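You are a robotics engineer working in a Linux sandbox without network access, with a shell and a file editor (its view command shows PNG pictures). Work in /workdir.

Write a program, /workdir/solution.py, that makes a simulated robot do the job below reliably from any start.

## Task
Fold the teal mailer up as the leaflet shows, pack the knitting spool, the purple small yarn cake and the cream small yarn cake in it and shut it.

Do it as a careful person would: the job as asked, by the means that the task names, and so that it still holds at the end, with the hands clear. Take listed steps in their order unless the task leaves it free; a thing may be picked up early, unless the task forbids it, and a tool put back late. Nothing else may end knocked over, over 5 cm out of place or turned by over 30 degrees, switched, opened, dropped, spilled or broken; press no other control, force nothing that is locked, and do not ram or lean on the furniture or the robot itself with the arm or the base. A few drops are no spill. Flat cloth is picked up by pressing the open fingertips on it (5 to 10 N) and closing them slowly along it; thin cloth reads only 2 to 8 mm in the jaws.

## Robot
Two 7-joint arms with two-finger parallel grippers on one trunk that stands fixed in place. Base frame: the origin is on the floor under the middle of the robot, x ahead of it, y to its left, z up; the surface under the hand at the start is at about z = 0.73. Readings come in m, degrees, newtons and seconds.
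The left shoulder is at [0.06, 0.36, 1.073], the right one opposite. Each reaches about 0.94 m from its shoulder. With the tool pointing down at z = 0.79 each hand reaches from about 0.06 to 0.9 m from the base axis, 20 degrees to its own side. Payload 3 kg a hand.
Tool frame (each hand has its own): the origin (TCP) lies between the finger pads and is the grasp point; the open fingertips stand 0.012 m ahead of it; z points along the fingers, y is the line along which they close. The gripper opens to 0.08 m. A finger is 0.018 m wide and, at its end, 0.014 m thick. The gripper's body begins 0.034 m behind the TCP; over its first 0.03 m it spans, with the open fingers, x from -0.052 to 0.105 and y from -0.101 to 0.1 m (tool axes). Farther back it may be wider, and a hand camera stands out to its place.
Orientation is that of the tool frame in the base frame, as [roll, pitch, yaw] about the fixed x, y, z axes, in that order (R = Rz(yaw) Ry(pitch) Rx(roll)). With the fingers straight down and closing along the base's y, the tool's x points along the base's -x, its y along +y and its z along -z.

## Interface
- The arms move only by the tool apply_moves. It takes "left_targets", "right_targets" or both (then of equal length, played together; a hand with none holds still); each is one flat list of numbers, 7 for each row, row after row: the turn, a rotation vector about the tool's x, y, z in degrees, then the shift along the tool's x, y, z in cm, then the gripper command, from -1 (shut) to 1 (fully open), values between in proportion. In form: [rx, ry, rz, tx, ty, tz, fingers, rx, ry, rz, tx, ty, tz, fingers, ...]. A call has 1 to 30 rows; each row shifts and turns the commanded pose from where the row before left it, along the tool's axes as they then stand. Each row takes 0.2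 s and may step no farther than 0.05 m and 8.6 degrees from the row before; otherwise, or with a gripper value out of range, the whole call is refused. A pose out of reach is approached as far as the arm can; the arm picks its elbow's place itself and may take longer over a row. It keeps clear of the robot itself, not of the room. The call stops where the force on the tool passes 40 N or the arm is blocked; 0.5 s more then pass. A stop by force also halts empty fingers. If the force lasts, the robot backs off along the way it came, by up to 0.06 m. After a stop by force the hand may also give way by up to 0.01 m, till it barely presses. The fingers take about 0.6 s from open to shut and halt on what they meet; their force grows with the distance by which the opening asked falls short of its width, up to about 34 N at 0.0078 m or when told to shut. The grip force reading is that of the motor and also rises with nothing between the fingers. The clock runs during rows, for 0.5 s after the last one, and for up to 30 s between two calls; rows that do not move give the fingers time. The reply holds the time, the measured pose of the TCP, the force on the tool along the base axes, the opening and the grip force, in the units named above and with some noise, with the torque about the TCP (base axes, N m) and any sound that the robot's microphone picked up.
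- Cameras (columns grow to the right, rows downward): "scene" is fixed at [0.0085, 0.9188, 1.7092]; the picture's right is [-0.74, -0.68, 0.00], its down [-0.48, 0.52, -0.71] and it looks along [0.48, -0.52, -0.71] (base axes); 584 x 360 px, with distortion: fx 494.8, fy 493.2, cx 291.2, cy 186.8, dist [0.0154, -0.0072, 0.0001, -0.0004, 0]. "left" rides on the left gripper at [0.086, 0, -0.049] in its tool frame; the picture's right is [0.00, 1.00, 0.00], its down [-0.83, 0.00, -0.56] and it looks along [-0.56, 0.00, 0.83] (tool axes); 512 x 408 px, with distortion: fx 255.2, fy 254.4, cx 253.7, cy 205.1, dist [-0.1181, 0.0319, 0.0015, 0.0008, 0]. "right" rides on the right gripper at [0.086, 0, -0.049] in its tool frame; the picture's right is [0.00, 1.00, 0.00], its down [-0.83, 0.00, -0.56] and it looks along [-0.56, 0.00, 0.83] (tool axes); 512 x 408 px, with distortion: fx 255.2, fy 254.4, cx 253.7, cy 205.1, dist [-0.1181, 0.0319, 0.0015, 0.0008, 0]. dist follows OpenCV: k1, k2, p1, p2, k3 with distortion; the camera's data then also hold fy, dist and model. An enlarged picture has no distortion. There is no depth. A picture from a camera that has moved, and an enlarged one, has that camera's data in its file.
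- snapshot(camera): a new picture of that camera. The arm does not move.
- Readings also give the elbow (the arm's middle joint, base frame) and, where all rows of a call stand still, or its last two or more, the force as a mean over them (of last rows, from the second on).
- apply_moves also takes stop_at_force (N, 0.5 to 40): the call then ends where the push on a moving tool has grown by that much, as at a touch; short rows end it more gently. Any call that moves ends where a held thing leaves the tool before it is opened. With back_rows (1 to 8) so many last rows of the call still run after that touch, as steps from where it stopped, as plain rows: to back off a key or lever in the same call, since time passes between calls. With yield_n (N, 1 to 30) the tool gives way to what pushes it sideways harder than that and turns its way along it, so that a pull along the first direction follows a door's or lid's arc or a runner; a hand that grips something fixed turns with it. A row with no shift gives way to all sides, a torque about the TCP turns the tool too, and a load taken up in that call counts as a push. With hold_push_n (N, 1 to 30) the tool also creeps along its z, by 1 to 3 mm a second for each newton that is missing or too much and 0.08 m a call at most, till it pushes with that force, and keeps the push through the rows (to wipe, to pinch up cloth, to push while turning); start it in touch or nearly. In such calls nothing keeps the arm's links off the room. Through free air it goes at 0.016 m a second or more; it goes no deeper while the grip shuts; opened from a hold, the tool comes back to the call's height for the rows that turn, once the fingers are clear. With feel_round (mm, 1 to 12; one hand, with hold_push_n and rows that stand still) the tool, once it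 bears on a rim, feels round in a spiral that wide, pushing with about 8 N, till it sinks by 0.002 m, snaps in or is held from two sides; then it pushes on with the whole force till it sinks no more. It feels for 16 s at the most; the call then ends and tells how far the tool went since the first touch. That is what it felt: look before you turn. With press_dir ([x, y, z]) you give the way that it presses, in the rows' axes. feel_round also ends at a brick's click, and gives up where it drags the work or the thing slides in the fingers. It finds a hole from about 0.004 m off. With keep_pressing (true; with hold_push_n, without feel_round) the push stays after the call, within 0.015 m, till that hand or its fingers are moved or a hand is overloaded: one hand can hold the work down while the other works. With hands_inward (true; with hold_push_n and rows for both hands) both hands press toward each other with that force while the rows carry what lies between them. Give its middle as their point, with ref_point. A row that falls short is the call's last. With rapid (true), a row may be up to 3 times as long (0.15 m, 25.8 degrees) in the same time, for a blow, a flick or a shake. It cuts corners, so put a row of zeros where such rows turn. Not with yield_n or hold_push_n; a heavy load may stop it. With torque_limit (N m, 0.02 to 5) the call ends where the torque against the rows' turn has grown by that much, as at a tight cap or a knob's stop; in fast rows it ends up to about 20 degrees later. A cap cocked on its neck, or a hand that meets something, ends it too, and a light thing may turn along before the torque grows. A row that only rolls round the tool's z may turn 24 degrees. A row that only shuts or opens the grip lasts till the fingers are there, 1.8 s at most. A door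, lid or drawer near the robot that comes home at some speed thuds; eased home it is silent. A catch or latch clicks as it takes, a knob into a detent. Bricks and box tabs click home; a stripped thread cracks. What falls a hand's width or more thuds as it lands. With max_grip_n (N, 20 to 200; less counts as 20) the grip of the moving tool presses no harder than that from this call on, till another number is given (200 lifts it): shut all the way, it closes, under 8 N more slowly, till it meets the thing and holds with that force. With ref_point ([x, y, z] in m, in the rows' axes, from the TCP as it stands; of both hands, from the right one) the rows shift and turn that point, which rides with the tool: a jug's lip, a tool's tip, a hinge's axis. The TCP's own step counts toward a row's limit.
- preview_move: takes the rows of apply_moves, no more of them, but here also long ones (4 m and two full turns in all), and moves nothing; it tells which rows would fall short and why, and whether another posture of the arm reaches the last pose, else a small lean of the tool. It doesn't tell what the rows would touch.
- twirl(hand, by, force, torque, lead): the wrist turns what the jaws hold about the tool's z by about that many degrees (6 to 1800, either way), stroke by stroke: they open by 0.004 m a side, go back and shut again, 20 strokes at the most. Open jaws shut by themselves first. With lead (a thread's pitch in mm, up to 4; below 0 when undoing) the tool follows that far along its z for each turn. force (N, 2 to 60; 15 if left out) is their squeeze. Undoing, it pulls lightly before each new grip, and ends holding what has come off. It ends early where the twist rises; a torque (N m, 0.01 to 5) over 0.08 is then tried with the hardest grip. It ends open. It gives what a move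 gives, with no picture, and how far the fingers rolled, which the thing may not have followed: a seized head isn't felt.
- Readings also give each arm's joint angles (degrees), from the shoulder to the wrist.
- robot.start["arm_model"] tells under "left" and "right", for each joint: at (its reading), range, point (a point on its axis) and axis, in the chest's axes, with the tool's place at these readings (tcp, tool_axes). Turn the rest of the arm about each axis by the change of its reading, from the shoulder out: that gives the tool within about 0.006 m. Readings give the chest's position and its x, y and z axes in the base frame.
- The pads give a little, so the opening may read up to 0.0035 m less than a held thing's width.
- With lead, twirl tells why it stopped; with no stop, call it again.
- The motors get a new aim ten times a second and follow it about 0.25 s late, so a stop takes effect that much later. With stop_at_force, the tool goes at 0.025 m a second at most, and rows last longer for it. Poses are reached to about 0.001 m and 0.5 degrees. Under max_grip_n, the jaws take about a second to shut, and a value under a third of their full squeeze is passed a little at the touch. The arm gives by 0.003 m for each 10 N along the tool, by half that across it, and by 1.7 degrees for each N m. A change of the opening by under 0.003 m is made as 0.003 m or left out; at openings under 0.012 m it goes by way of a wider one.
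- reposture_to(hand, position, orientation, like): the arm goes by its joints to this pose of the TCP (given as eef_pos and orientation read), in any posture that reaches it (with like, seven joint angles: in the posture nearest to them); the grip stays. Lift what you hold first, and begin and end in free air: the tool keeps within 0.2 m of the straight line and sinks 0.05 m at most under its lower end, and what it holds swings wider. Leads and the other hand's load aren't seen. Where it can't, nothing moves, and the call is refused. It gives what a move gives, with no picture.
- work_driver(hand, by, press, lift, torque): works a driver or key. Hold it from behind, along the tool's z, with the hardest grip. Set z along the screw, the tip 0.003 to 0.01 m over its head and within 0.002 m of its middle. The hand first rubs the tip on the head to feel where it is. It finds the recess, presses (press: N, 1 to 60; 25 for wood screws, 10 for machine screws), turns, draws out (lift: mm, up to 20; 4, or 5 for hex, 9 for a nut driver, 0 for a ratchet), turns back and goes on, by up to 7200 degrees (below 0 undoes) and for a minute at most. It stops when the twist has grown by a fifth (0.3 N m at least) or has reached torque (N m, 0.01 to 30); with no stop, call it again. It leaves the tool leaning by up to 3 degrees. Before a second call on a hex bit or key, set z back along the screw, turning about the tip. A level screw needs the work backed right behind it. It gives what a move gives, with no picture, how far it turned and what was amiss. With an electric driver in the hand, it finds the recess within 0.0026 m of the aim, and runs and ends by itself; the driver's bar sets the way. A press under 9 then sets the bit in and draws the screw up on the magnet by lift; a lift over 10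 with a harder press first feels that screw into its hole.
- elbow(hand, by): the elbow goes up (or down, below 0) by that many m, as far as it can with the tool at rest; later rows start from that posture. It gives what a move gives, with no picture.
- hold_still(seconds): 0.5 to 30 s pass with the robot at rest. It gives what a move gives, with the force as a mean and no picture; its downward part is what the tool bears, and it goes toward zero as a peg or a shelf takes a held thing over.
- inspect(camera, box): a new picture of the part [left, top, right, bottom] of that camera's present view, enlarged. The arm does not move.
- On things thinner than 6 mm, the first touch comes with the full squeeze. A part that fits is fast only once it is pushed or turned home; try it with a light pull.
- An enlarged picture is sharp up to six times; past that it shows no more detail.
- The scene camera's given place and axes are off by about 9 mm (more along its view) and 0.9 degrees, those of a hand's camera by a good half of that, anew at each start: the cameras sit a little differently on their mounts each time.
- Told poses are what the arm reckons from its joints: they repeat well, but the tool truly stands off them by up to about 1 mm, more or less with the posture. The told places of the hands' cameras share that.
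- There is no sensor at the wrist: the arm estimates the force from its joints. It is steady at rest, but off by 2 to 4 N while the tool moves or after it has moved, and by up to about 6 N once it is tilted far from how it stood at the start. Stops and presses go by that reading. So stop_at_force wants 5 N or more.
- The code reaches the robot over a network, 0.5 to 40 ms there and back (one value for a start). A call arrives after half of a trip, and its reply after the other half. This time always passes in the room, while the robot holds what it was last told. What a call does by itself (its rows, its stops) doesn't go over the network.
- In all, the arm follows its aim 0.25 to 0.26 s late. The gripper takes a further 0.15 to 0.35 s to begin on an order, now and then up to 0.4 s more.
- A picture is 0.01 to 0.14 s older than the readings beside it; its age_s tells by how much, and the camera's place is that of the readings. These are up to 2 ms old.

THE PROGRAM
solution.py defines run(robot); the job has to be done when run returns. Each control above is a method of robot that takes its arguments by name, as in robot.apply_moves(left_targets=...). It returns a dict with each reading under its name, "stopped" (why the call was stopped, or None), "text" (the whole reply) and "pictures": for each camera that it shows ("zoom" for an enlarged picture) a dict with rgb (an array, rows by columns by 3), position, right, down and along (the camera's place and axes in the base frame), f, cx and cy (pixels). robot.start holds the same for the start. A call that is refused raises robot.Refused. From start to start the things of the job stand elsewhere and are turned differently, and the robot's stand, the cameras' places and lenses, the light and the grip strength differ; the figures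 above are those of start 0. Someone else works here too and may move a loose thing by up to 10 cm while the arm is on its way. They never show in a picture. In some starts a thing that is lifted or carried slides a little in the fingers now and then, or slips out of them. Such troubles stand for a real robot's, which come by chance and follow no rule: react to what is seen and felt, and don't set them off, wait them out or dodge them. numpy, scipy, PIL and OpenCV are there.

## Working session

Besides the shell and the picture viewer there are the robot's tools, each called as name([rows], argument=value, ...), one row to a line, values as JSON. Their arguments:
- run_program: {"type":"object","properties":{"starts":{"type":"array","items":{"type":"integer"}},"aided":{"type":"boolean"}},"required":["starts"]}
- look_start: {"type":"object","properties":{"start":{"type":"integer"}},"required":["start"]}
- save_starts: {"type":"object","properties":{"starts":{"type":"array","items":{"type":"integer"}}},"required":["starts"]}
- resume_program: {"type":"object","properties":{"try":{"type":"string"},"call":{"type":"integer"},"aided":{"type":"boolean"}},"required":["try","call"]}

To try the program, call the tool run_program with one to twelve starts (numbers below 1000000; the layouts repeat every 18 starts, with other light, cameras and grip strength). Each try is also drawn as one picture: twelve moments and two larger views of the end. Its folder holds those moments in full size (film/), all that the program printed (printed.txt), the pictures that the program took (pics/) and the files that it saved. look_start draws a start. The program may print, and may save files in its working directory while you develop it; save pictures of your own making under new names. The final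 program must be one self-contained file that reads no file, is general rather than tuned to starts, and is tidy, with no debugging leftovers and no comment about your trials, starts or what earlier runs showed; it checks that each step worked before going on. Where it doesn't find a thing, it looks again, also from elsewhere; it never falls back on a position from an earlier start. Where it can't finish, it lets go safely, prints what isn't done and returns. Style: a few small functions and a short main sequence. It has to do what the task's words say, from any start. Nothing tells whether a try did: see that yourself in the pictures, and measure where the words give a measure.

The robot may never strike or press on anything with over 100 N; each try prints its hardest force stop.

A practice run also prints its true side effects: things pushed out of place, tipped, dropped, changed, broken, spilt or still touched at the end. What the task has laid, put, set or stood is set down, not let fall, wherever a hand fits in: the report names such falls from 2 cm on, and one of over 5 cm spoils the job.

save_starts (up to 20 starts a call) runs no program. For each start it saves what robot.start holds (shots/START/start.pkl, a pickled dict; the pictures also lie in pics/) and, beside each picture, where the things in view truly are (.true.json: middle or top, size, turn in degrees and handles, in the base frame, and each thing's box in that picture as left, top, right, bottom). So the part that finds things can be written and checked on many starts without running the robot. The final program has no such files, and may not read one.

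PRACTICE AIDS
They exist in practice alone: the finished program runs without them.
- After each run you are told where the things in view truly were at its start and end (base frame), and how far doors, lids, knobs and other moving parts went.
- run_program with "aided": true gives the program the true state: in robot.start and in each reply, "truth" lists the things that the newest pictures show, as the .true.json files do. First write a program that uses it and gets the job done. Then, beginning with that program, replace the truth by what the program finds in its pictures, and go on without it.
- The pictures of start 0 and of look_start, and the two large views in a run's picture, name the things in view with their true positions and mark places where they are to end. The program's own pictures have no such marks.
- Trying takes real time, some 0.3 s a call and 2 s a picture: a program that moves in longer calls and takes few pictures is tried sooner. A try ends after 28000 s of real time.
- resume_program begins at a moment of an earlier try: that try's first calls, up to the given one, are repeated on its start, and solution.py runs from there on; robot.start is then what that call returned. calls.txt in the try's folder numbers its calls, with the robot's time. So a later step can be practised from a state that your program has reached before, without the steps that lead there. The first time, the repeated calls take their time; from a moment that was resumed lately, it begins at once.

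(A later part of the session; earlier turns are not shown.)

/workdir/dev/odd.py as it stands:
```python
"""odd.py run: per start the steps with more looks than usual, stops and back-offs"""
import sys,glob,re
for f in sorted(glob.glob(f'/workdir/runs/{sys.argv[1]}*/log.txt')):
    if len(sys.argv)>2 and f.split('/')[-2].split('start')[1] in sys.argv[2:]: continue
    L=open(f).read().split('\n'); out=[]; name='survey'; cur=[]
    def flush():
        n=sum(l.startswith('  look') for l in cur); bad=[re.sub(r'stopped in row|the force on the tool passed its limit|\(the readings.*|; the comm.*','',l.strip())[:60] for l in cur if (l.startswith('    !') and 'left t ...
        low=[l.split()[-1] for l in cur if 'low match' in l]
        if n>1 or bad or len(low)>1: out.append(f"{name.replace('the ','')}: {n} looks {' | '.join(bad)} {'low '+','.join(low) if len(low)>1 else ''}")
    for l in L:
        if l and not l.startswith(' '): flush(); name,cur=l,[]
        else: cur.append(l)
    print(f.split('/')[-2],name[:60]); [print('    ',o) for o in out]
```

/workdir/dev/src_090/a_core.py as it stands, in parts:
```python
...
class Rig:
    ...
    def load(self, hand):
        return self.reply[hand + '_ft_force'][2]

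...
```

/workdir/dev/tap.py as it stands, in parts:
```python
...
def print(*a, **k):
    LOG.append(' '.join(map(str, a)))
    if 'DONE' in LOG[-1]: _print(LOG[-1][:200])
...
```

```bash
cd /workdir; sed -n 295,352p dev/src/c_ops.py; cat dev/src/b_see.py
```

```text
def latch(rig, box, s, home):
    """Squeeze the doubled wall, then press its ridge with the palm, till `home` clicks have been heard.

    Shut jaws would lock the layers, so under the palm the inboard finger alone keeps the tabs over their slots."""
    def go(*way, step=3):
        rig.move(step=step, turn=2, loose=3, **{hand: [box.at([s * u, 0, z], attitude(-90), width) for u, z, width in way]})
    hand = side_hand(s)
    go((83.5, 18, 22), step=2)
    for u in (105, 106, 104, 107, 103):
        go((88, 19.5, 14))
        unloaded = np.clip(rig.load(hand), -3, 3)
        rig.jaws(hand, 0, 8)
        go((90, 19, 13), (90, 19, 13), (u, 18, 26), (u, 18, 26), (u, 10, 26))
        rig.press(hand, 28, unloaded)
        go((u - 2, 17, 26))
        if rig.clicks >= home:
            break
    go((92, 20, 30))
    go((92, 100, 30), step=45)
    if rig.clicks < home:
        raise Trouble('the tabs have not clicked home')


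def side_wall(rig, box, s, home):
    hold_front(rig, box, -s)
    if box['outer', s] < 25:
        raise_side(rig, box, s)
    roll_over(rig, box, s)
    box.update({('outer', s): 52, ('ridge', s): 45, ('inner', s): 62})   # how it springs back unless it latches
    latch(rig, box, s, home)
    box.update({'front': 89.5, 'back': 89, ('front ear', s): 89.5, ('back ear', s): 89.5, ('ridge', s): 90, ('inner', s): 90})


# ---------------------------------------------------------------- packing

@dataclass
class Thing:
    name: str
    colour: callable
    finder: callable
    level: float    # the height at which the finder sees it
    width: float
    hold: float     # the opening asked of the jaws: yarn is held lightly
    height: float   # of the fingertips that hold it
    lean: float
    spot: tuple     # where in the box it is let go, the jaws turned by `turn`, and the u that it is then pushed to
    turn: float
    end: float

    def seen(self, view, low, high):
        image = view.above(low, np.int32(high - low), self.level)
        return image, self.colour(*cv2.split(cv2.GaussianBlur(image, (0, 0), 1.2)))

    def find(self, view, low, high):
        """Its x and y and the way it points, if it shows between those two corners."""
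        found = self.finder(*self.seen(view, low, high))
        return found and (low + found[0], found[1])


# ---------------------------------------------------------------- seeing

def sample(image, pixels):
    return cv2.remap(image, *np.moveaxis(np.float32(pixels), -1, 0), cv2.INTER_LINEAR)


def spots(frames, rows):
    """The places of points that are given as rows (panel number, u, v, w, 1, ...)."""
    return np.einsum('nij,nj->ni', np.array(list(frames.values()))[np.int32(rows[:, 0]), :3], rows[:, 1:5])


class View:
    """A hand camera's picture, straightened, white-balanced and black where the open fingers are."""

    def __init__(self, picture, mount):
        self.K = np.array([[picture['f'], 0, picture['cx']], [0, picture['fy'], picture['cy']], [0, 0, 1]])
        self.told = 1000 * np.array(picture['position']), np.column_stack([picture[k] for k in ('right', 'down', 'along')])
        self.remount(mount)
        rgb = cv2.undistort(np.float32(picture['rgb']), self.K, np.float64(picture['dist']))
        down, right = np.indices(rgb.shape[:2]) - self.K[1::-1, 2, None, None]
        self.clear = np.float32((down < 60) | (np.abs(right) < 78))
        grey = rgb[(rgb.min(2) > 0.68 * rgb.max(2)) & (rgb.max(2) > 40) & (rgb.max(2) < 245)]
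        self.rgb = rgb * np.median(grey[:, 1:2] / grey, axis=0) * self.clear[..., None]
        r, g, b = cv2.split(cv2.GaussianBlur(self.rgb, (0, 0), 0.8))
        self.teal = np.float32((r < 0.62 * g - 1) & (b > 0.6 * g) & (b < 1.6 * g))
        self.green = self.rgb[..., 1] - self.rgb[..., 0]

    def remount(self, mount):
        """Shift and turn the camera from its told place."""
        place, axes = self.told
        self.place, self.axes = place + axes @ mount[:3], axes @ cv2.Rodrigues(np.radians(mount[3:]))[0]

    def pixels(self, points):
        seen = (points - self.place) @ self.axes @ self.K.T
        return seen[..., :2] / np.maximum(seen[..., 2:], 10)

    def point(self, pixel, height):
        ray = self.axes @ np.linalg.solve(self.K, [*pixel, 1])
        return self.place + ray * (TABLE + height - self.place[2]) / ray[2]

    def above(self, corner, size, height):
        """The picture laid on a level plane: a row for each mm of x and a column for each mm of y."""
        x, y = np.mgrid[:size[0], :size[1]]
        return sample(self.rgb, self.pixels(np.dstack([x + corner[0], y + corner[1], 0 * x + TABLE + height])))

    def faces(self, frames):
        """For each panel the corners (u, v, w, 1) of the face that is turned to the camera, and their pixels."""
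        for name, T in frames.items():
            face = np.array([(u, v, SKIN * np.sign(T[:3, 2] @ (self.place - T[:3, 3])), 1) for u, v in PANELS[name][3]])
            yield face, self.pixels(face @ T[:3].T)

    def silhouette(self, frames):
        mask = np.zeros(self.teal.shape, np.uint8)
        for _, corners in self.faces(frames):
            cv2.fillPoly(mask, [np.int32(16 * corners)], 1, shift=4)
        return cv2.morphologyEx(mask, cv2.MORPH_CLOSE, np.ones((3, 3), np.uint8))

    def cover(self, frames):
        """How many more teal pixels than others the mailer would cover."""
        covered = self.silhouette(frames) > 0
        return 2 * self.teal[covered].sum() - self.clear[covered].sum()

    def rim(self, frames, window):
        """Points of the silhouette's edge with their normals, the nearest teal edges along those, and how far off."""
        rows = []
        for i, ((face, corners), T) in enumerate(zip(self.faces(frames), frames.values())):
            sight = T[:3] @ face.mean(0) - self.place
            if abs(sight @ T[:3, 2]) < 0.15 * np.linalg.norm(sight):   # seen edge-on, it shows its brown cut
                continue
            sense = np.sign(cv2.contourArea(np.float32(corners), True))
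            for a, b, side in zip(face, np.roll(face, -1, 0), np.roll(corners, -1, 0) - corners):
                length = np.linalg.norm(side)
                for p in np.linspace(a, b, int(min(length, 400) / 4) + 2)[1:-1]:
                    rows.append([i, *p, *(sense * side[::-1] * [1, -1] / length)])
        rows = np.reshape(rows, (-1, 7))
        at, normal = self.pixels(spots(frames, rows)), rows[:, 5:]

        def along(image, t):
            return sample(image, at[:, None] + t[..., None] * normal[:, None])
        keep = along(self.clear * (1 - self.silhouette(frames)), np.array([2.0, 4.0])).min(1) > 0.9
        t = np.arange(-window - 2.5, window + 3)
        keep &= along(self.clear, t).min(1) > 0.9
        teal = along(self.teal, t) > 0.5
        edge = teal[:, :-3] & teal[:, 1:-2] & ~teal[:, 2:-1] & ~teal[:, 3:]
        near = (t[1:-2] + 0.5)[np.argmin(np.abs(t[1:-2] + 0.5) + 99 * ~edge, 1)]
        green = along(self.green, near[:, None] + np.arange(-3, 2.1, 0.5))
        part = np.clip((green - green[:, -1:]) / np.maximum(green[:, :1] - green[:, -1:], 1), 0, 1)
        off = np.where(edge.any(1), near - 3.25 + 0.5 * part.sum(1), np.nan)
        return rows[keep], (at + off[:, None] * normal)[keep], off[keep]


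def cover(views, box):
    frames = box.frames()
    return sum(view.cover(frames) for view in views)


def search(views, box, free):
    """Step the free figures till the model covers the teal in the views best."""
    best = cover(views, box)
    for step in (32, 16, 8, 4, 2):
        for _ in range(8):
            before = best
            for name in free:
                for sign in (1, -1) if name in PLACE else (1, -1, -2, -3):
                    trial = box.changed({name: box[name] + sign * step * (0.5 if name == 'yaw' else 1)})
                    score = cover(views, trial) if name in PLACE or -25 < trial[name] < STOP.get(name, 115) else best
                    if score > best + 25:
                        box, best = trial, score
            if best == before:
                break
    return box


def refine(views, box, free, cameras=()):
    """Fit the model to the teal edges; `cameras` lists the views of each camera whose mount is fitted too.

    Gives the model, the share of its edge that matches, and the mounts."""
    start = np.r_[[box[name] for name in free], np.zeros(6 * len(cameras))]
    doubt = np.r_[np.full(len(free), 6.0), [5, 5, 5, 0.5, 0.5, 0.5] * len(cameras)]

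    def frames_at(x):
        for group, mount in zip(cameras, x[len(free):].reshape(-1, 6)):
            for view in group:
                view.remount(mount)
        return box.changed(zip(free, x)).frames()

    def misfit(x):
        frames = frames_at(x)
        return np.concatenate([(x - start) / doubt] + [
            ((view.pixels(spots(frames, rows)) - edge) * rows[:, 5:]).sum(1)[np.isfinite(off)]
            for view, (rows, edge, off) in zip(views, rims)])
    x = start
    for window in (10, 6, 3, 2):
        rims = [view.rim(frames_at(x), window) for view in views]
        x = least_squares(misfit, x, loss='cauchy', f_scale=window / 4, max_nfev=8).x
    x[3:len(free)] = np.clip(x[3:len(free)], -30, [STOP.get(name, 115) for name in free[3:]])
    off = np.concatenate([view.rim(frames_at(x), 2)[2] for view in views])
    return box.changed(zip(free, x)), np.sum(np.abs(off) < 1.5) / max(len(off), 100), x[len(free):].reshape(-1, 6)


def locate(views, box):
    """The model moved to the largest patch of teal, in the turn that suits it best."""
    count, _, stats, middles = cv2.connectedComponentsWithStats(np.uint8(views[0].teal))
    if count < 2:
        return box
    middle = views[0].point(middles[1 + np.argmax(stats[1:, 4])], 3)[:2]
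    tries = [box.changed(zip(PLACE, (*middle - 50 * cs(yaw + 90), yaw))) for yaw in range(-240, 120, 15)]
    tries = sorted(tries, key=lambda b: cover(views, b))[-4:]
    return max((search(views, b, PLACE) for b in tries), key=lambda b: cover(views, b))


def fit(views, box, angles):
    """The model that suits the views, and its match; where that is poor, the mailer is sought anew."""
    free = tuple(dict.fromkeys([*PLACE, *angles, 'lid']))
    best = refine(views, search(views, box, free), free)[:2]
    if best[1] < 0.7:
        best = max(best, refine(views, search(views, locate(views, box), free), free)[:2], key=lambda found: found[1])
    return best


def table_edge(view):
    """The x of the table's near edge: the wooden floor shows before it."""
    r, g, b = cv2.split(view.above((250, -400), (400, 900), 0))
    wood = np.sum(r > 1.25 * b + 5, 1) / (np.sum(r > 0.7 * g + 5, 1) + 200)
    return 250 + np.argmax(np.convolve(wood, [-1] * 10 + [1] * 10, 'same')[:-12])


def disc(diameter):
    return cv2.getStructuringElement(cv2.MORPH_ELLIPSE, (diameter, diameter))


def share(mask, kernel):
    """How much of the kernel the mask covers, around each pixel."""
    return cv2.filter2D(np.float32(mask), -1, kernel / kernel.sum(), borderType=cv2.BORDER_CONSTANT)


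def peak(score):
    return np.unravel_index(np.argmax(cv2.GaussianBlur(score, (0, 0), 1.5)), score.shape)


def red(r, g, b):
    return (r * b > 1.3 * g * g + 10) & (r > 1.15 * b) & (r > 1.2 * g) | (r > 2.6 * g + 3) & (r > 2 * b)


def purple(r, g, b):
    return (b > 1.35 * g + 2) & (r > g)


def cream(r, g, b):
    return (r > 0.8 * g) & (r < 1.25 * g) & (b > 0.62 * r) & (b < 1.1 * g) & (g > 12)


def find_patch(image, mask):
    """The middle of a round patch the size of a yarn cake, or None."""
    fill = share(mask, disc(57))
    best = peak(fill - share(mask, disc(81)))
    return (best, None) if fill[best] > 0.4 else None


def find_hole(image, mask):
    """A yarn cake's hole, or None: cream yarn has much the colour of the table, but the hole is darker than all around it."""
    light = np.log(cv2.GaussianBlur(image[..., 1], (0, 0), 1) + 8)
    rays = [cv2.line(np.zeros((25, 25), np.uint8), (12, 12), np.int32(12.5 + 12 * cs(a)), 1) for a in range(0, 360, 20)]
    depth = cv2.GaussianBlur(np.min([cv2.dilate(light, ray) for ray in rays], 0) - light, (0, 0), 2)
    depth *= share(mask, disc(29) - np.pad(disc(19), 5)) > 0.95
    return (peak(depth), None) if depth.max() > 0.14 else None


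def find_spool(image, mask):
    """The spool's middle and the way that its pegs point, or None."""
    body = cv2.morphologyEx(cv2.morphologyEx(np.uint8(mask), cv2.MORPH_CLOSE, disc(5)), cv2.MORPH_OPEN, disc(13))
    shapes = []
    for contour in cv2.findContours(body.T.copy(), cv2.RETR_EXTERNAL, cv2.CHAIN_APPROX_NONE)[0]:
        middle, sides, angle = cv2.minAreaRect(contour)
        if 64 < max(sides) < 105 and 31 < min(sides) < 58:
            shapes.append((cv2.contourArea(contour) / np.prod(sides), middle, angle + 90 * (sides[1] > sides[0])))
    fill, middle, angle = max(shapes, default=(0, None, None))
    if fill < 0.79:
        return None

    def stripes(a):
        patch = middle + np.mgrid[41:53, -13:14].T @ [cs(a), cs(a + 90)]
        return np.abs(np.diff(np.log(sample(image[..., 2], patch[..., ::-1]) + 15), axis=0)).mean()
    angle = max((angle, angle + 180), key=stripes)
    return middle + 9.5 * cs(angle), angle
```

```bash
cd /workdir; ls runs | tail -12; cat dev/calls.py; python dev/odd.py 090; tail -30 runs/090_start57/log.txt
```

```text
086_start40
087_start40
090_start54
090_start55
090_start56
090_start57
090_start60
090_start61
090_start64
090_start67
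090_start69
090_start71
import sys,pickle
for f in('a_core',): exec(open(f'/workdir/dev/src/{f}.py').read())
np.set_printoptions(precision=1, suppress=True, linewidth=200)
import glob
R=pickle.load(open(glob.glob(f'/workdir/runs/{sys.argv[1]}*/rec.pkl')[0],'rb')); a,b=int(sys.argv[2]),int(sys.argv[3]); both=len(sys.argv)>4 and sys.argv[4]
for c in R['calls']:
    if a<=c['call']<=b and c['box']:
        B=Mailer(c['box']); M=rot('z',B['yaw']); r=c['reply']; out=f"{c['call']} {c['by'][:9]}"
        for h in (HANDS if both=='b' else c['hands']):
            p=1000*np.array(r[h+'_eef_pos']); Q=rot('xyz',r[h+'_orientation'])
            out+=f" |{h[0]} tip{B.local(p+TIP*Q[:,2])} e{(p-c['aim'][h][0])@M} F{np.array(r[h+'_ft_force'])@M} w{1000*r[h+'_gripper_width']:.1f}"
            if both=='j': out+=f" {np.round(r[h+'_joint angles']).astype(int)}"
        print(re.sub(r'\[ +','[',re.sub(' +',' ',out)))
090_start54 DONE
     front wall: 3 looks  
     left ears: 2 looks  
     packing knitting spool: 2 looks  
     shutting lid: 2 looks ! 422  7 (right hand):  at 40 N  
090_start55 DONE
     front wall: 3 looks  
     lid's crease: 2 looks  
     left ears: 2 looks  
     packing knitting spool: 2 looks  
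090_start56 DONE
     front wall: 3 looks  
     lid's crease: 5 looks  
     raising lid: 2 looks  
     left ears: 2 looks  
     packing knitting spool: 2 looks  
     packing purple yarn cake: 2 looks back off: the purple yarn cake is not between the fingers 
090_start57 NOT DONE: the left ears (left hand out of reach, approached 
     front wall: 8 looks ! 49  24 (left hand):  at 40 N  
     left ears: 1 looks ~ 235 left hand out of reach, approached as far as the arm c | back off: left hand out of reach, approached as far as the a | ~ 237 left hand out of reach, approached as far as the arm c | ~ 240 left hand out of reach, approached as far as the arm c 
090_start60 NOT DONE: the left ears (left hand out of reach, approached 
     front wall: 7 looks ! 97  2 (left hand):  at 40 N  
     left ears: 1 looks ~ 222 left hand out of reach, approached as far as the arm c | back off: left hand out of reach, approached as far as the a | ~ 224 left hand out of reach, approached as far as the arm c | ~ 227 left hand out of reach, approached as far as the arm c 
090_start61 DONE
     front wall: 10 looks ! 63  12 (left hand):  at 40 N  
     left ears: 2 looks  
     packing knitting spool: 2 looks  
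090_start64 NOT DONE: the left ears (left hand out of reach, approached 
     front wall: 6 looks  
     left ears: 1 looks ~ 203 left hand out of reach, approached as far as the arm c | back off: left hand out of reach, approached as far as the a | ~ 205 left hand out of reach, approached as far as the arm c | ~ 208 left hand out of reach, approached as far as the arm c 
090_start67 DONE
     front wall: 7 looks  
     raising lid: 2 looks  
     left ears: 2 looks  
     packing knitting spool: 2 looks  
090_start69 DONE
     front wall: 3 looks  
     left ears: 2 looks  
     packing knitting spool: 2 looks  
090_start71 DONE
     front wall: 5 looks  
     left ears: 2 looks  
     packing knitting spool: 2 looks  
     packing purple yarn cake: 2 looks back off: the purple yarn cake is not between the fingers 
     right wing: 1 looks  low 0.69,0.69
  survey edge 382 c11 t11 q0.99 at 569,211,-124.0 err [-1.1 -0.2] -0.4 
   mounts [ 6.7  2.4 -5.8 -0.6 -0.3  0.6] [ 0.2 -1.7  4.2 -0.2 -0.3  0.6]
the front wall
    low match 0.09
  look c27 t29 q0.99 at 506,184,-106.6 err [-0.1  0.2] -0.3 front=-2/nan
  look c42 t50 q0.99 at 475,169,-87.7 err [-0.9 -0.6] -0.5 front=-0/nan
    ! 49 stopped in row 24 (left hand): the force on the tool passed its limit at 40 N (the readings are from after the
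    back off: stopped in row 24 (left hand): the force on the tool passed its limit at 40 N (the reading
  look c56 t70 q0.94 at 463,167,-72.0 err [-1.   0.1] -0.1 front=2/nan Rfe=-2/0 Lfe=-2/nan
  look c72 t88 q0.96 at 479,176,-62.1 err [-0.5  0.8] -0.2 front=2/0
  look c88 t105 q0.95 at 477,179,-57.9 err [-0.6  0. ] -0.6 front=1/0
  look c103 t120 q0.96 at 477,177,-52.1 err [-0.9  0.7] -0.2 front=1/0
  look c119 t135 q0.96 at 484,177,-49.9 err [-0.8  0.4] -0.5 front=1/0
  look c141 t178 q0.96 at 483,177,-48.7 err [-1.1 -0.3] -0.0 front=85/84 Rfe=-9/-9 Lfe=-7/nan
the lid's crease
  look c163 t214 q0.94 at 487,179,-48.2 err [-1.5  0.7] -0.4 lid=14/14
raising the lid
  look c186 t249 q0.88 at 486,179,-48.2 err [-1.2  0.2] -0.3 back=39/40 lid=27/26
the back wall
  look c209 t291 q0.79 at 468,162,-49.0 err [0.1 0.2] -0.3 front=81/80 back=80/84 lid=-6/-10 Rbe=0/-9 Lbe=0/-9
the left ears
  look c226 t312 q0.79 at 586,259,-90.5 err [ 0.3 -0.1] -0.5 front=85/nan lid=-17/-11 Rbe=0/-8 Lbe=0/-9
    ~ 235 left hand out of reach, approached as far as the arm can: row 4 (row 4: joint 3, 5, 6 at its end (1 is at the shoulder); short by 0.012 m and 4.0 degr
    back off: left hand out of reach, approached as far as the arm can: row 4 (row 4: joint 3, 5, 6 at i
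    ~ 237 left hand out of reach, approached as far as the arm can: row 1 (row 1: joint 3, 5, 6 at its end (1 is at the shoulder); short by 0.008 m and 0.0 degr
    ~ 240 left hand out of reach, approached as far as the arm can: row 1 (row 1: joint 3, 5, 6 at its end (1 is at the shoulder); short by 0.015 m and 6.0 degr
NOT DONE: the left ears (left hand out of reach, approached as far as the arm can: row 1 (row 1: joint 3, 5, 6 at its end (1 is at the shoulder); short by 0.015 m and 6.0 degrees))
    back off: left hand out of reach, approached as far as the arm can: row 1 (row 1: joint 3, 5, 6 at i
    ~ 242 left hand out of reach, approached as far as the arm can: row 1 (row 1: joint 5, 6 at its end (1 is at the shoulder); short by 0.008 m and 0.0 degrees
```

```bash
cd /workdir; cat > dev/joints.py <<'E'
import sys,pickle,glob
import numpy as np
R=pickle.load(open(glob.glob(f'/workdir/runs/{sys.argv[1]}*/rec.pkl')[0],'rb')); a,b=int(sys.argv[2]),int(sys.argv[3]); h=sys.argv[4]
last=None
for c in R['calls']:
    if a<=c['call']<=b:
        r=c['reply']; j=np.round(r[h+'_joint angles']).astype(int)
        if last is None or np.abs(j-last).max()>int(sys.argv[5]):
            print(c['call'],c['by'][:10],c.get('step','')[:14],np.round(1000*np.array(r[h+'_eef_pos'])).astype(int),np.round(r[h+'_orientation']).astype(int),j,np.round(1000*np.array(r[h+'_elbow'])).astype(int)); last=j
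E
python dev/joints.py 090_start57 0 245 left 10; cat dev/kin.py; cat dev/tap.py
```

```text
1 survey  [ 493  180 1058] [ 180  -15 -180] [ 10  -4  11 124   6  75  18] [ 113  335 1394]
3 survey  [ 544  314 1008] [-180  -12  180] [  2   0   3 126   1  66   4] [ 143  353 1389]
6 survey  [ 610  336 1008] [-180  -12   20] [   2    0    2  132   -8   37 -151] [ 143  355 1389]
9 survey  [584 312 981] [180   3 100] [  3   3   2 130   4  47 -78] [ 156  353 1385]
13 hold_down  [603 224 759] [180   0  56] [   7   34    6  123   -9   23 -104] [ 304  320 1287]
19 slide  [491 214 745] [-180    0  130] [ 28  28  -6 142  16  10 -44] [ 258  265 1315]
22 let_go  [488 214 844] [180   0 130] [ 35  10 -15 146   6  24 -36] [ 183  301 1370]
23 look  [494 338 990] [180   3 100] [ 28 -15 -26 147  -5  46 -74] [  70  396 1397]
29 hold_down  [534 207 758] [180   0  73] [  30   29   -9  135   17   17 -101] [ 262  260 1309]
34 slide  [463 196 745] [-180    0 -177] [ 56  30 -24 142  51  15 -12] [ 214  194 1308]
37 let_go  [461 196 845] [ 180    0 -177] [ 76  12 -50 149  24  24   8] [ 150  258 1370]
38 look  [494 339 989] [180   3 100] [ 66 -29 -64 145 -30  51 -56] [  79  499 1368]
44 hold_down  [494 200 758] [-180    0   93] [  64   33  -35  138   54   23 -105] [ 205  175 1300]
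49 slide  [458 192 745] [-180    0 -168] [ 77  38 -43 140  70  26 -14] [ 168  135 1283]
51 back_off  [457 192 805] [ 180    0 -168] [ 87  29 -55 145  56  29  -4] [ 137  169 1327]
52 look  [484 309 990] [180   3 100] [ 136   22 -130  147   26   50  -93] [  53  266 1386]
58 hold_down  [472 202 758] [-180    0  108] [ 64  31 -34 141  55  21 -91] [ 199  181 1308]
64 slide  [488 213 745] [180   0 130] [ 64  36 -35 138  61  23 -75] [ 208  166 1290]
67 let_go  [488 214 844] [-180    0  130] [ 83  21 -59 144  39  30 -59] [ 149  215 1352]
68 look  [495 338 989] [-180    3  100] [ 127   22 -125  145   27   51  -98] [  70  260 1384]
74 hold_down  [482 212 758] [-180    0  118] [ 68  34 -39 140  60  24 -85] [ 195  166 1299]
80 slide  [480 211 745] [180   0 144] [ 69  37 -39 138  66  25 -63] [ 194  151 1285]
83 let_go  [479 212 845] [180   0 144] [ 90  23 -64 146  43  31 -47] [ 135  203 1350]
84 look  [494 339 989] [-180    3  100] [ 127   22 -125  145   27   51  -98] [  69  260 1384]
90 hold_down  [477 215 758] [-180    0  122] [ 69  34 -40 140  61  24 -82] [ 191  164 1299]
95 slide  [475 210 745] [180   0 153] [ 71  38 -40 139  67  26 -55] [ 188  147 1284]
98 let_go  [474 209 845] [180   0 153] [ 92  24 -65 146  44  31 -38] [ 130  199 1349]
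99 look  [494 340 989] [180   3 100] [ 127   22 -126  145   27   51  -98] [  69  261 1384]
105 hold_down  [474 212 758] [-180    0  128] [ 69  34 -39 141  61  24 -76] [ 191  166 1301]
114 let_go  [485 214 845] [180   0 136] [ 86  22 -62 145  41  31 -54] [ 142  208 1350]
115 look  [494 339 989] [180   3 100] [ 124   24 -123  145   30   52 -100] [  69  250 1380]
120 hold_down  [492 224 761] [ 180  -40 -140] [ 56  49 -49 120  64  81   4] [ 266  169 1240]
136 let_go  [488 220 846] [ 180  -40 -140] [ 60  35 -54 124  54  81  11] [ 229  204 1305]
137 look  [486 338 989] [-180    3  100] [ 61 -28 -59 147 -27  50 -57] [  70  489 1373]
142 prise_lid  [694 376 895] [-180    0  131] [ 44  40 -51 106  39  54 -74] [ 281  237 1280]
151 prise  [696 376 750] [-180    0  131] [ 36  55 -40 101  51  44 -80] [ 331  230 1201]
154 prise  [656 344 852] [180   0 131] [ 50  40 -50 115  43  46 -75] [ 265  215 1281]
155 prise  [700 382 788] [-180    0  131] [ 38  52 -43 102  48  46 -79] [ 321  231 1220]
159 look  [485 338 989] [-180    3  100] [ 58 -26 -57 147 -25  50 -59] [  68  479 1377]
171 raise_lid  [665 337 782] [-170    0  132] [ 40  50 -43 104  50  56 -79] [ 312  222 1228]
173 raise_lid  [570 251 926] [178   0 132] [ 82  22 -70 132  30  43 -56] [ 156  226 1355]
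175 raise_lid  [454 147 909] [152   1 132] [129  40 -86 151  29  26 -28] [  -9  146 1310]
177 raise_lid  [594 274 916] [-175    0  132] [ 67  26 -60 124  34  51 -63] [ 194  228 1340]
182 look  [490 340 990] [180   3 100] [ 62 -27 -60 146 -27  50 -58] [  72  490 1372]
195 back_wall  [611 270 788] [-180   30   42] [ 132  -62 -123  106  -32   63 -115] [ 312  536 1184]
196 back_wall  [513 182 779] [180  30  42] [ 132  -58 -121  125  -35   49 -104] [ 305  530 1206]
203 back_wall  [647 302 799] [180  20  42] [ 133  -58 -124  103  -38   60 -114] [ 310  529 1198]
204 back_wall  [672 326 983] [-180   -5   42] [ 125  -33 -114  111  -40   58 -109] [ 235  479 1322]
205 look  [488 340 989] [180   3 100] [ 60 -26 -58 147 -26  50 -59] [  70  483 1376]
210 bring  [ 456  500 1021] [180  10 100] [ 44 -39 -64 144 -28  60 -78] [ -13  533 1340]
222 look  [596 398 989] [-180    3  100] [  98  -20 -100  126  -21   52  -69] [ 158  468 1366]
231 ears  [725 392 770] [-180   30   90] [ 127  -70 -126   92  -30   49  -89] [ 301  571 1136]
232 ears  [611 371 768] [180  30 180] [ 155  -41 -150  135   36  -28  -44] [ 316  432 1263]
234 ears  [600 430 816] [180  30 180] [ 143  -32 -145  140   36  -22  -49] [ 269  456 1305]
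235 ears  [513 434 821] [-180    4  180] [ 158  -33 -163  112  163  -33 -175] [ 291  429 1294]
"""Joint-level dry run of the whole job on the 18 layouts: kin.py [starts...] [-v]"""
import sys,pickle,json,glob
for f in('a_core','b_see','c_ops'): exec(open(f'/workdir/dev/src/{f}.py').read())
from scipy.spatial import cKDTree
np.set_printoptions(precision=0,suppress=True,linewidth=200)
class Arm:
    def __init__(s,m):
        s.at=np.array(m['at']); s.q=s.at.copy(); s.lo,s.hi=np.array(m['range']).T; s.pt=1000*np.array(m['point'])+[0,0,1073]; s.ax=np.array(m['axis']); s.ax/=np.linalg.norm(s.ax,axis=1)[:,None]
        s.tcp=1000*np.array(m['tcp'])+[0,0,1073]; s.R0=Rot.from_matrix(np.array(m['tool_axes']).T).as_matrix()
    def fk(s,q):
        R,t=np.eye(3),np.zeros(3); P,A=[],[]
        for p,a,d in zip(s.pt,s.ax,np.radians(q-s.at)):
            P.append(R@p+t); A.append(R@a); M=cv2.Rodrigues(a*d)[0]; t=t+R@(p-M@p); R=R@M
        return R@s.tcp+t,R@s.R0,np.array(P),np.array(A)
    def ik(s,p,R):
        q=s.q
        for _ in range(2):
            x,Q,P,A=s.fk(q); n=np.linalg.svd(np.vstack([np.cross(A,x-P).T/300,A.T]))[2][-1]
            cost=lambda q:np.sum(((q-(s.lo+s.hi)/2)/((s.hi-s.lo)/2))**6)+(max(0,35-q[5])/25)**2+0.1*(q[2]/90)**2
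            q=min((q+k*n for k in(0,1,-1,4,-4)),key=cost)
        for i in range(25):
            x,Q,P,A=s.fk(q); e=np.r_[(p-x)/300,cv2.Rodrigues(R@Q.T)[0].ravel()]
            if np.abs(e).max()<3e-4: break
            J=np.vstack([np.cross(A,x-P).T/300,A.T]); W=np.ones(7)
            for _ in range(3):
                d=np.degrees((J*W).T@np.linalg.solve((J*W)@J.T+1e-4*np.eye(6),e)); d*=min(1,10/np.abs(d).max())
                bad=((q+d<s.lo)|(q+d>s.hi))&(W>0)
                if not bad.any(): break
                W[bad]=0
            q=np.clip(q+d,s.lo,s.hi)
        s.q=q; s.P=P; return np.linalg.norm(e[:3])*300+np.degrees(np.linalg.norm(e[3:]))
g=lambda a,b,c,d,e,f:[(x,y,z) for x in np.linspace(a,b,3) for y in np.linspace(c,d,max(2,int((d-c)/15))) for z in np.linspace(e,f,4)]
HULL=np.array(g(-8,8,-54,54,-34,12)+g(-28,28,-102,102,-100,-36)+g(-52,-29,-14,14,-79,-39)+g(76,103,-13,13,-75,-45)+[(50*np.cos(a),50*np.sin(a),z) for a in np.arange(12)*np.pi/6 for z in np.arange(-260,-100,20)])
def where():
    f=sys._getframe(2)
    while f.f_code.co_name in('call','move','lift','jaws','go'): f=f.f_back
    return f.f_lineno
class Dry:
    class Refused(Exception): pass
    def __init__(s,start):
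        s.A={h:Arm(start['arm_model'][h]) for h in HANDS}; s.P={h:[*s.A[h].fk(s.A[h].q)[:2],80] for h in HANDS}; s.t=0; s.reset(); s.start=s.reply()
    def reset(s): s.Q={h:[] for h in HANDS}; s.near=999; s.far=0
    def reply(s):
        r={'clock':s.t,'stopped':None,'text':'','right_grasp_force':3}
        for h,(p,R,w) in s.P.items():
            r[h+'_eef_pos']=p/1000; r[h+'_orientation']=Rot.from_matrix(R).as_euler('xyz',degrees=True); r[h+'_gripper_width']=w/1000; r[h+'_ft_force']=[0,0,10]; r[h+'_joint angles']=s.A[h].q
        return r
    def apply_moves(s,left_targets=None,right_targets=None,**k):
        T={h:np.reshape(t,(-1,7)) for h,t in(('left',left_targets),('right',right_targets)) if t}
        for ws in zip(*T.values()):
            for h,w in zip(T,ws):
                assert np.linalg.norm(w[:3])<8.55 and np.linalg.norm(w[3:6])<5
                p,R,_=s.P[h]; p,R=p+R@w[3:6]*10,R@Rot.from_rotvec(w[:3],degrees=True).as_matrix(); s.P[h]=[p,R,40*(w[6]+1)]
                err=s.A[h].ik(p,R); s.Q[h].append(np.r_[s.A[h].q,err,np.linalg.norm(s.A[h].P[4]-s.A[h].P[0]),where()])
            A,B=(s.P[h][0]+HULL@s.P[h][1].T for h in HANDS)
            if np.linalg.norm(s.P['left'][0]-s.P['right'][0])<330: s.near=min(s.near,cKDTree(A).query(B)[0].min())
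            s.far=max(s.far,*(np.r_[0,(X[:,0]-0.25*(X[:,2]-730))[(X[:,2]<960)&(X[:,1]>-50)]].max() for X in(A,B))); s.t+=0.2
        s.t+=0.5; return s.reply()
    def hold_still(s,seconds): s.t+=seconds; return s.reply()
    def reposture_to(s,**k): s.t+=0.8; return s.reply()
    def report(s,tag,edge,verbose):
        out=f'  {tag[:22]:22s} t{s.t:.0f} gap {s.near:.0f} far+{s.far-edge:.0f}'; bad=s.near<12 or s.far-edge>415
        for h,Q in s.Q.items():
            if Q:
                Q=np.array(Q); lo,hi=Q.min(0),Q.max(0); A=s.A[h]; tight=[f'j{i+1}' for i in range(7) if min(lo[i]-A.lo[i],A.hi[i]-hi[i])<6]
                out+=f' |{h[0]} d{lo[8]:.0f}@{Q[Q[:,8].argmin(),9]:.0f}-{hi[8]:.0f}@{Q[Q[:,8].argmax(),9]:.0f} j6 {lo[5]:.0f}@{Q[Q[:,5].argmin(),9]:.0f} j5 {lo[4]:.0f},{hi[4]:.0f} e{hi[7]:.0f} '+' '.join(tight); bad|=bool(tight) or hi[7]>1 or lo[8]<255 or hi[8]>706 or lo[5]<-20
        if verbose or bad: print(out,'<<<' if bad else '')
        s.reset()
def look(rig,box,*a): rig.go(**{h:station(box,h) for h in HANDS if h!=rig.holder}); return []
Rig.width=lambda s,h:3.0
holding=packed=lambda *a:True
Rig.press=lambda *a:None
Rig.view=lambda *a:None
def layout(n):
    T={}
    for f in glob.glob(f'/workdir/shots/{n}/pics/*.true.json'):
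        t=json.load(open(f)); t=t['things'] if isinstance(t,dict) else t
        T.update({(e['name'],tuple(e['centre'])):e for e in t if 'centre' in e})
    pick=lambda k:[e for (name,_),e in T.items() if name.endswith(k)]
    return pick('teal mailer')[0],pick('spool')+pick('cake'),pick('tray')
EDGES=pickle.load(open('/workdir/dev/edges.pkl','rb')) if glob.glob('/workdir/dev/edges.pkl') else None
if __name__=='__main__':
  verbose='-v' in sys.argv
  for n in [int(a) for a in sys.argv[1:] if a!='-v'] or range(18):
    start=pickle.load(open(f'/workdir/shots/{n}/start.pkl','rb')); m,things,tray=layout(n); edge=EDGES[n]
    r=Dry(start); rig=Rig(r); box=Mailer.fromkeys(PANELS,0.); box.update(x=1000*m['centre'][0],y=1000*m['centre'][1],yaw=m['yaw'])
    things=(things+things[-1:]*3)[:3]
    Thing.find=lambda s,*a:(1000*np.array(things[THINGS.index(s)]['centre'][:2]),things[0]['yaw'] if s is THINGS[0] else None)
    rig.clicks=0; Rig.clicks=property(lambda s:int(r.t/8),lambda s,v:None)
    locate=lambda v,b:box; refine=lambda *a:(box,1,np.zeros((2,6))); table_edge=lambda v:edge
    class V: remount=lambda *a:None
    Rig.view=lambda *a:V()
    print('start',n,'edge',edge,np.array([box[k] for k in PLACE])); survey(rig); r.report('survey',edge,verbose)
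    for name,*st in steps(rig,box,edge):
        if st[0]: bring(rig,box,st[0]); r.report('bring',edge,verbose) if r.Q['left'] else 0
        attempt(rig,box,*st); r.report(name,edge,verbose)
        if name=='the back wall': box['x']-=18; box['y']-=16


# ======== development wrapper
import pickle, time
np.set_printoptions(precision=1, suppress=True, linewidth=200)
REC = dict(pics=[], looks=[], states=[], calls=[]); DEV = dict(calls=0, step='survey', T={}, items=[])
TN = {'front': 'front wall', 'back': 'back wall', 'lid': 'lid', 'tuck': 'tuck flap'}
for _s in (1, -1):
    for _k, _n in (('front ear', 'front ear'), ('back ear', 'back ear'), ('outer', 'outer wall'), ('ridge', 'wall top'), ('inner', 'inner wall'), ('wing', 'lid wing')):
        TN[_k, _s] = side_hand(_s) + ' ' + _n
_print = print; LOG = []
def print(*a, **k):
    LOG.append(' '.join(map(str, a)))
    if 'DONE' in LOG[-1]: _print(LOG[-1][:200])
def short(k): return k if isinstance(k, str) else 'LR'[k[1] > 0] + ''.join(w[0] for w in k[0].split())
class Tap:
    def __init__(s, r): s.r, s.start, s.Refused = r, r.start, r.Refused
    def __getattr__(s, k):
        f = getattr(s.r, k)
        def call(**a):
            r = f(**a); DEV['calls'] += 1; DEV['clock'] = r.get('clock', DEV.get('clock'))
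            if k == 'snapshot':
                t = r.get('truth') or []; t = t['things'] if isinstance(t, dict) else t
                REC['pics'].append(dict(hand=a['camera'], step=DEV['step'], pic=r['pictures'][a['camera']], truth=t, call=DEV['calls']))
                DEV['T'].update({e['name']: e for e in t})
                DEV['items'] += [e for e in t if 'cake' in e['name'] or 'spool' in e['name']]
            else:
                DEV['T'] = {}; DEV['items'] = []
                for line in r['text'].split('\n'):
                    if line.startswith('heard') or 'out of reach' in line: print('    ~', DEV['calls'], line[:150])
                if r.get('stopped'): print('    !', DEV['calls'], r['stopped'][:110])
            return r
        return call
def true_box(T):
    m = T.get('teal mailer')
    if not m: return None
    b = Mailer(x=1000 * m['centre'][0], y=1000 * m['centre'][1], yaw=m['yaw'])
    for s in (1, -1):
        ax = T.get('teal mailer ' + TN['outer', s], {}).get('axis')
        if ax and abs(np.hypot(*ax[:2]) - 1) < 0.01:
            d = (bearing(ax) + 90 * s - b['yaw'] + 180) % 360 - 180
            if abs(d) < 0.8: b['yaw'] += d; break
    b.update({k: T['teal mailer ' + n]['now'] for k, n in TN.items() if 'teal mailer ' + n in T})
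    return b
def tell(tag, box, angles=()):
    t = true_box(DEV['T']); out = f"  {tag} c{DEV['calls']} t{DEV.get('clock') or 0:.0f} q{DEV['q']:.2f} at {box['x']:.0f},{box['y']:.0f},{box['yaw']:.1f}"
    if t:
        out += f" err {t.local(box.world([0, 0, 0]))[:2]} {(box['yaw'] - t['yaw'] + 180) % 360 - 180:.1f} "
        out += ' '.join(f"{short(k)}={box[k]:.0f}/{t.get(k, np.nan):.0f}" for k in PANELS if k in angles or (k != 'base' and abs(t.get(k, box[k]) - box[k]) > 6))
        inside = {tuple(t.local(1000 * np.array(e['centre'])).round().astype(int).tolist()) + (round(e['yaw'] - t['yaw']) % 180 if 'spool' in e['name'] else 'c', e['tilt']) for e in DEV['items']}
        out += ''.join(f' {i}' for i in inside if abs(i[0]) < 100 and abs(i[1]) < 70)
    else: out += ' ' + ' '.join(f'{short(k)}={box[k]:.0f}' for k in angles)
    print(out)
_refine, _look, _seek, _survey, _holding, _packed = refine, look, seek, survey, holding, packed
def refine(*a, **k):
    r = _refine(*a, **k); DEV['q'] = r[1]
    if r[1] < 0.7: print(f'    low match {r[1]:.2f}')
    return r
def look(rig, box, *angles):
    n = len(REC['pics']); REC['looks'].append(dict(before=dict(box), angles=angles, first=n, step=DEV['step'], mounts=rig.mounts))
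    v = _look(rig, box, *angles); REC['looks'][-1].update(after=dict(box), last=len(REC['pics'])); tell('look', box, angles); return v
def survey(rig):
    box, edge = _survey(rig); tell(f'survey edge {edge}', box); print('   mounts', *rig.mounts.values()); return box, edge
def seek(rig, box, thing, edge):
    r = _seek(rig, box, thing, edge)
    if DEV['items']:
        e = min(DEV['items'], key=lambda e: np.linalg.norm(1000 * np.array(e['centre'][:2]) - r[0]))
        print('  seek', r[0], 'err', r[0] - 1000 * np.array(e['centre'][:2]), r[1] and round((r[1] - e['yaw'] + 90) % 360 - 90), 'z', e['centre'][2], 'tilt', e['tilt'])
    else: print('  seek', r[0], r[1])
    return r
def holding(rig, thing):
    print(f"  holding {rig.width('right'):.1f} {rig.reply['right_grasp_force']}"); return _holding(rig, thing)
def packed(box, thing, views):
    goal = box.world([thing.end, thing.spot[1], 0])[:2]
    print('  packed?', *[round(thing.seen(v, goal - .3 * thing.width, goal + .3 * thing.width)[1].mean(), 2) for v in views])
    return _packed(box, thing, views)
_back_off = back_off
def back_off(rig):
    import sys
    print('    back off:', str(sys.exc_info()[1])[:90]); _back_off(rig)
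_move = Rig.move
def move(rig, *a, **k):
    import sys
    f = sys._getframe(1)
    while f.f_code.co_name in ('lift', 'jaws', 'move', 'go'): f = f.f_back
    try: return _move(rig, *a, **k)
    finally:
        REC['calls'].append(dict(call=DEV['calls'], t=DEV.get('clock'), by=f.f_code.co_name, hands=[h for h in HANDS if h in k], box=dict(DEV.get('box') or {}), aim=dict(rig.aim),
                                 reply={k: v for k, v in rig.reply.items() if k.startswith(HANDS)}))
Rig.move = move
def run(robot):
    rig, name = Rig(Tap(robot)), 'survey'
    try:
        if RESUME:
            st = pickle.loads(bytes.fromhex(RESUME)); box, edge = Mailer(st['box']), st['edge']; rig.mounts = st['mounts']; DEV['calls'] = st['call']
        else: box, edge = survey(rig)
        skip = bool(RESUME); DEV['box'] = box
        for name, *step in steps(rig, box, edge):
            if skip:
                if name != st['name']: continue
                skip, rig.holder, rig.aim = False, st['holder'], st['aim']
            DEV['step'] = name; print(name)
            REC['states'].append(dict(name=name, box=dict(box), edge=edge, mounts=rig.mounts, holder=rig.holder, aim=dict(rig.aim), call=DEV['calls']))
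            attempt(rig, box, *step)
            if name == UNTIL: return
        print('DONE')
    except Trouble as why:
        print(f'NOT DONE: {name} ({why})'); back_off(rig)
    finally:
        pickle.dump(REC, open('rec.pkl', 'wb')); open('log.txt', 'w').write('\n'.join(LOG) + '\n')
```

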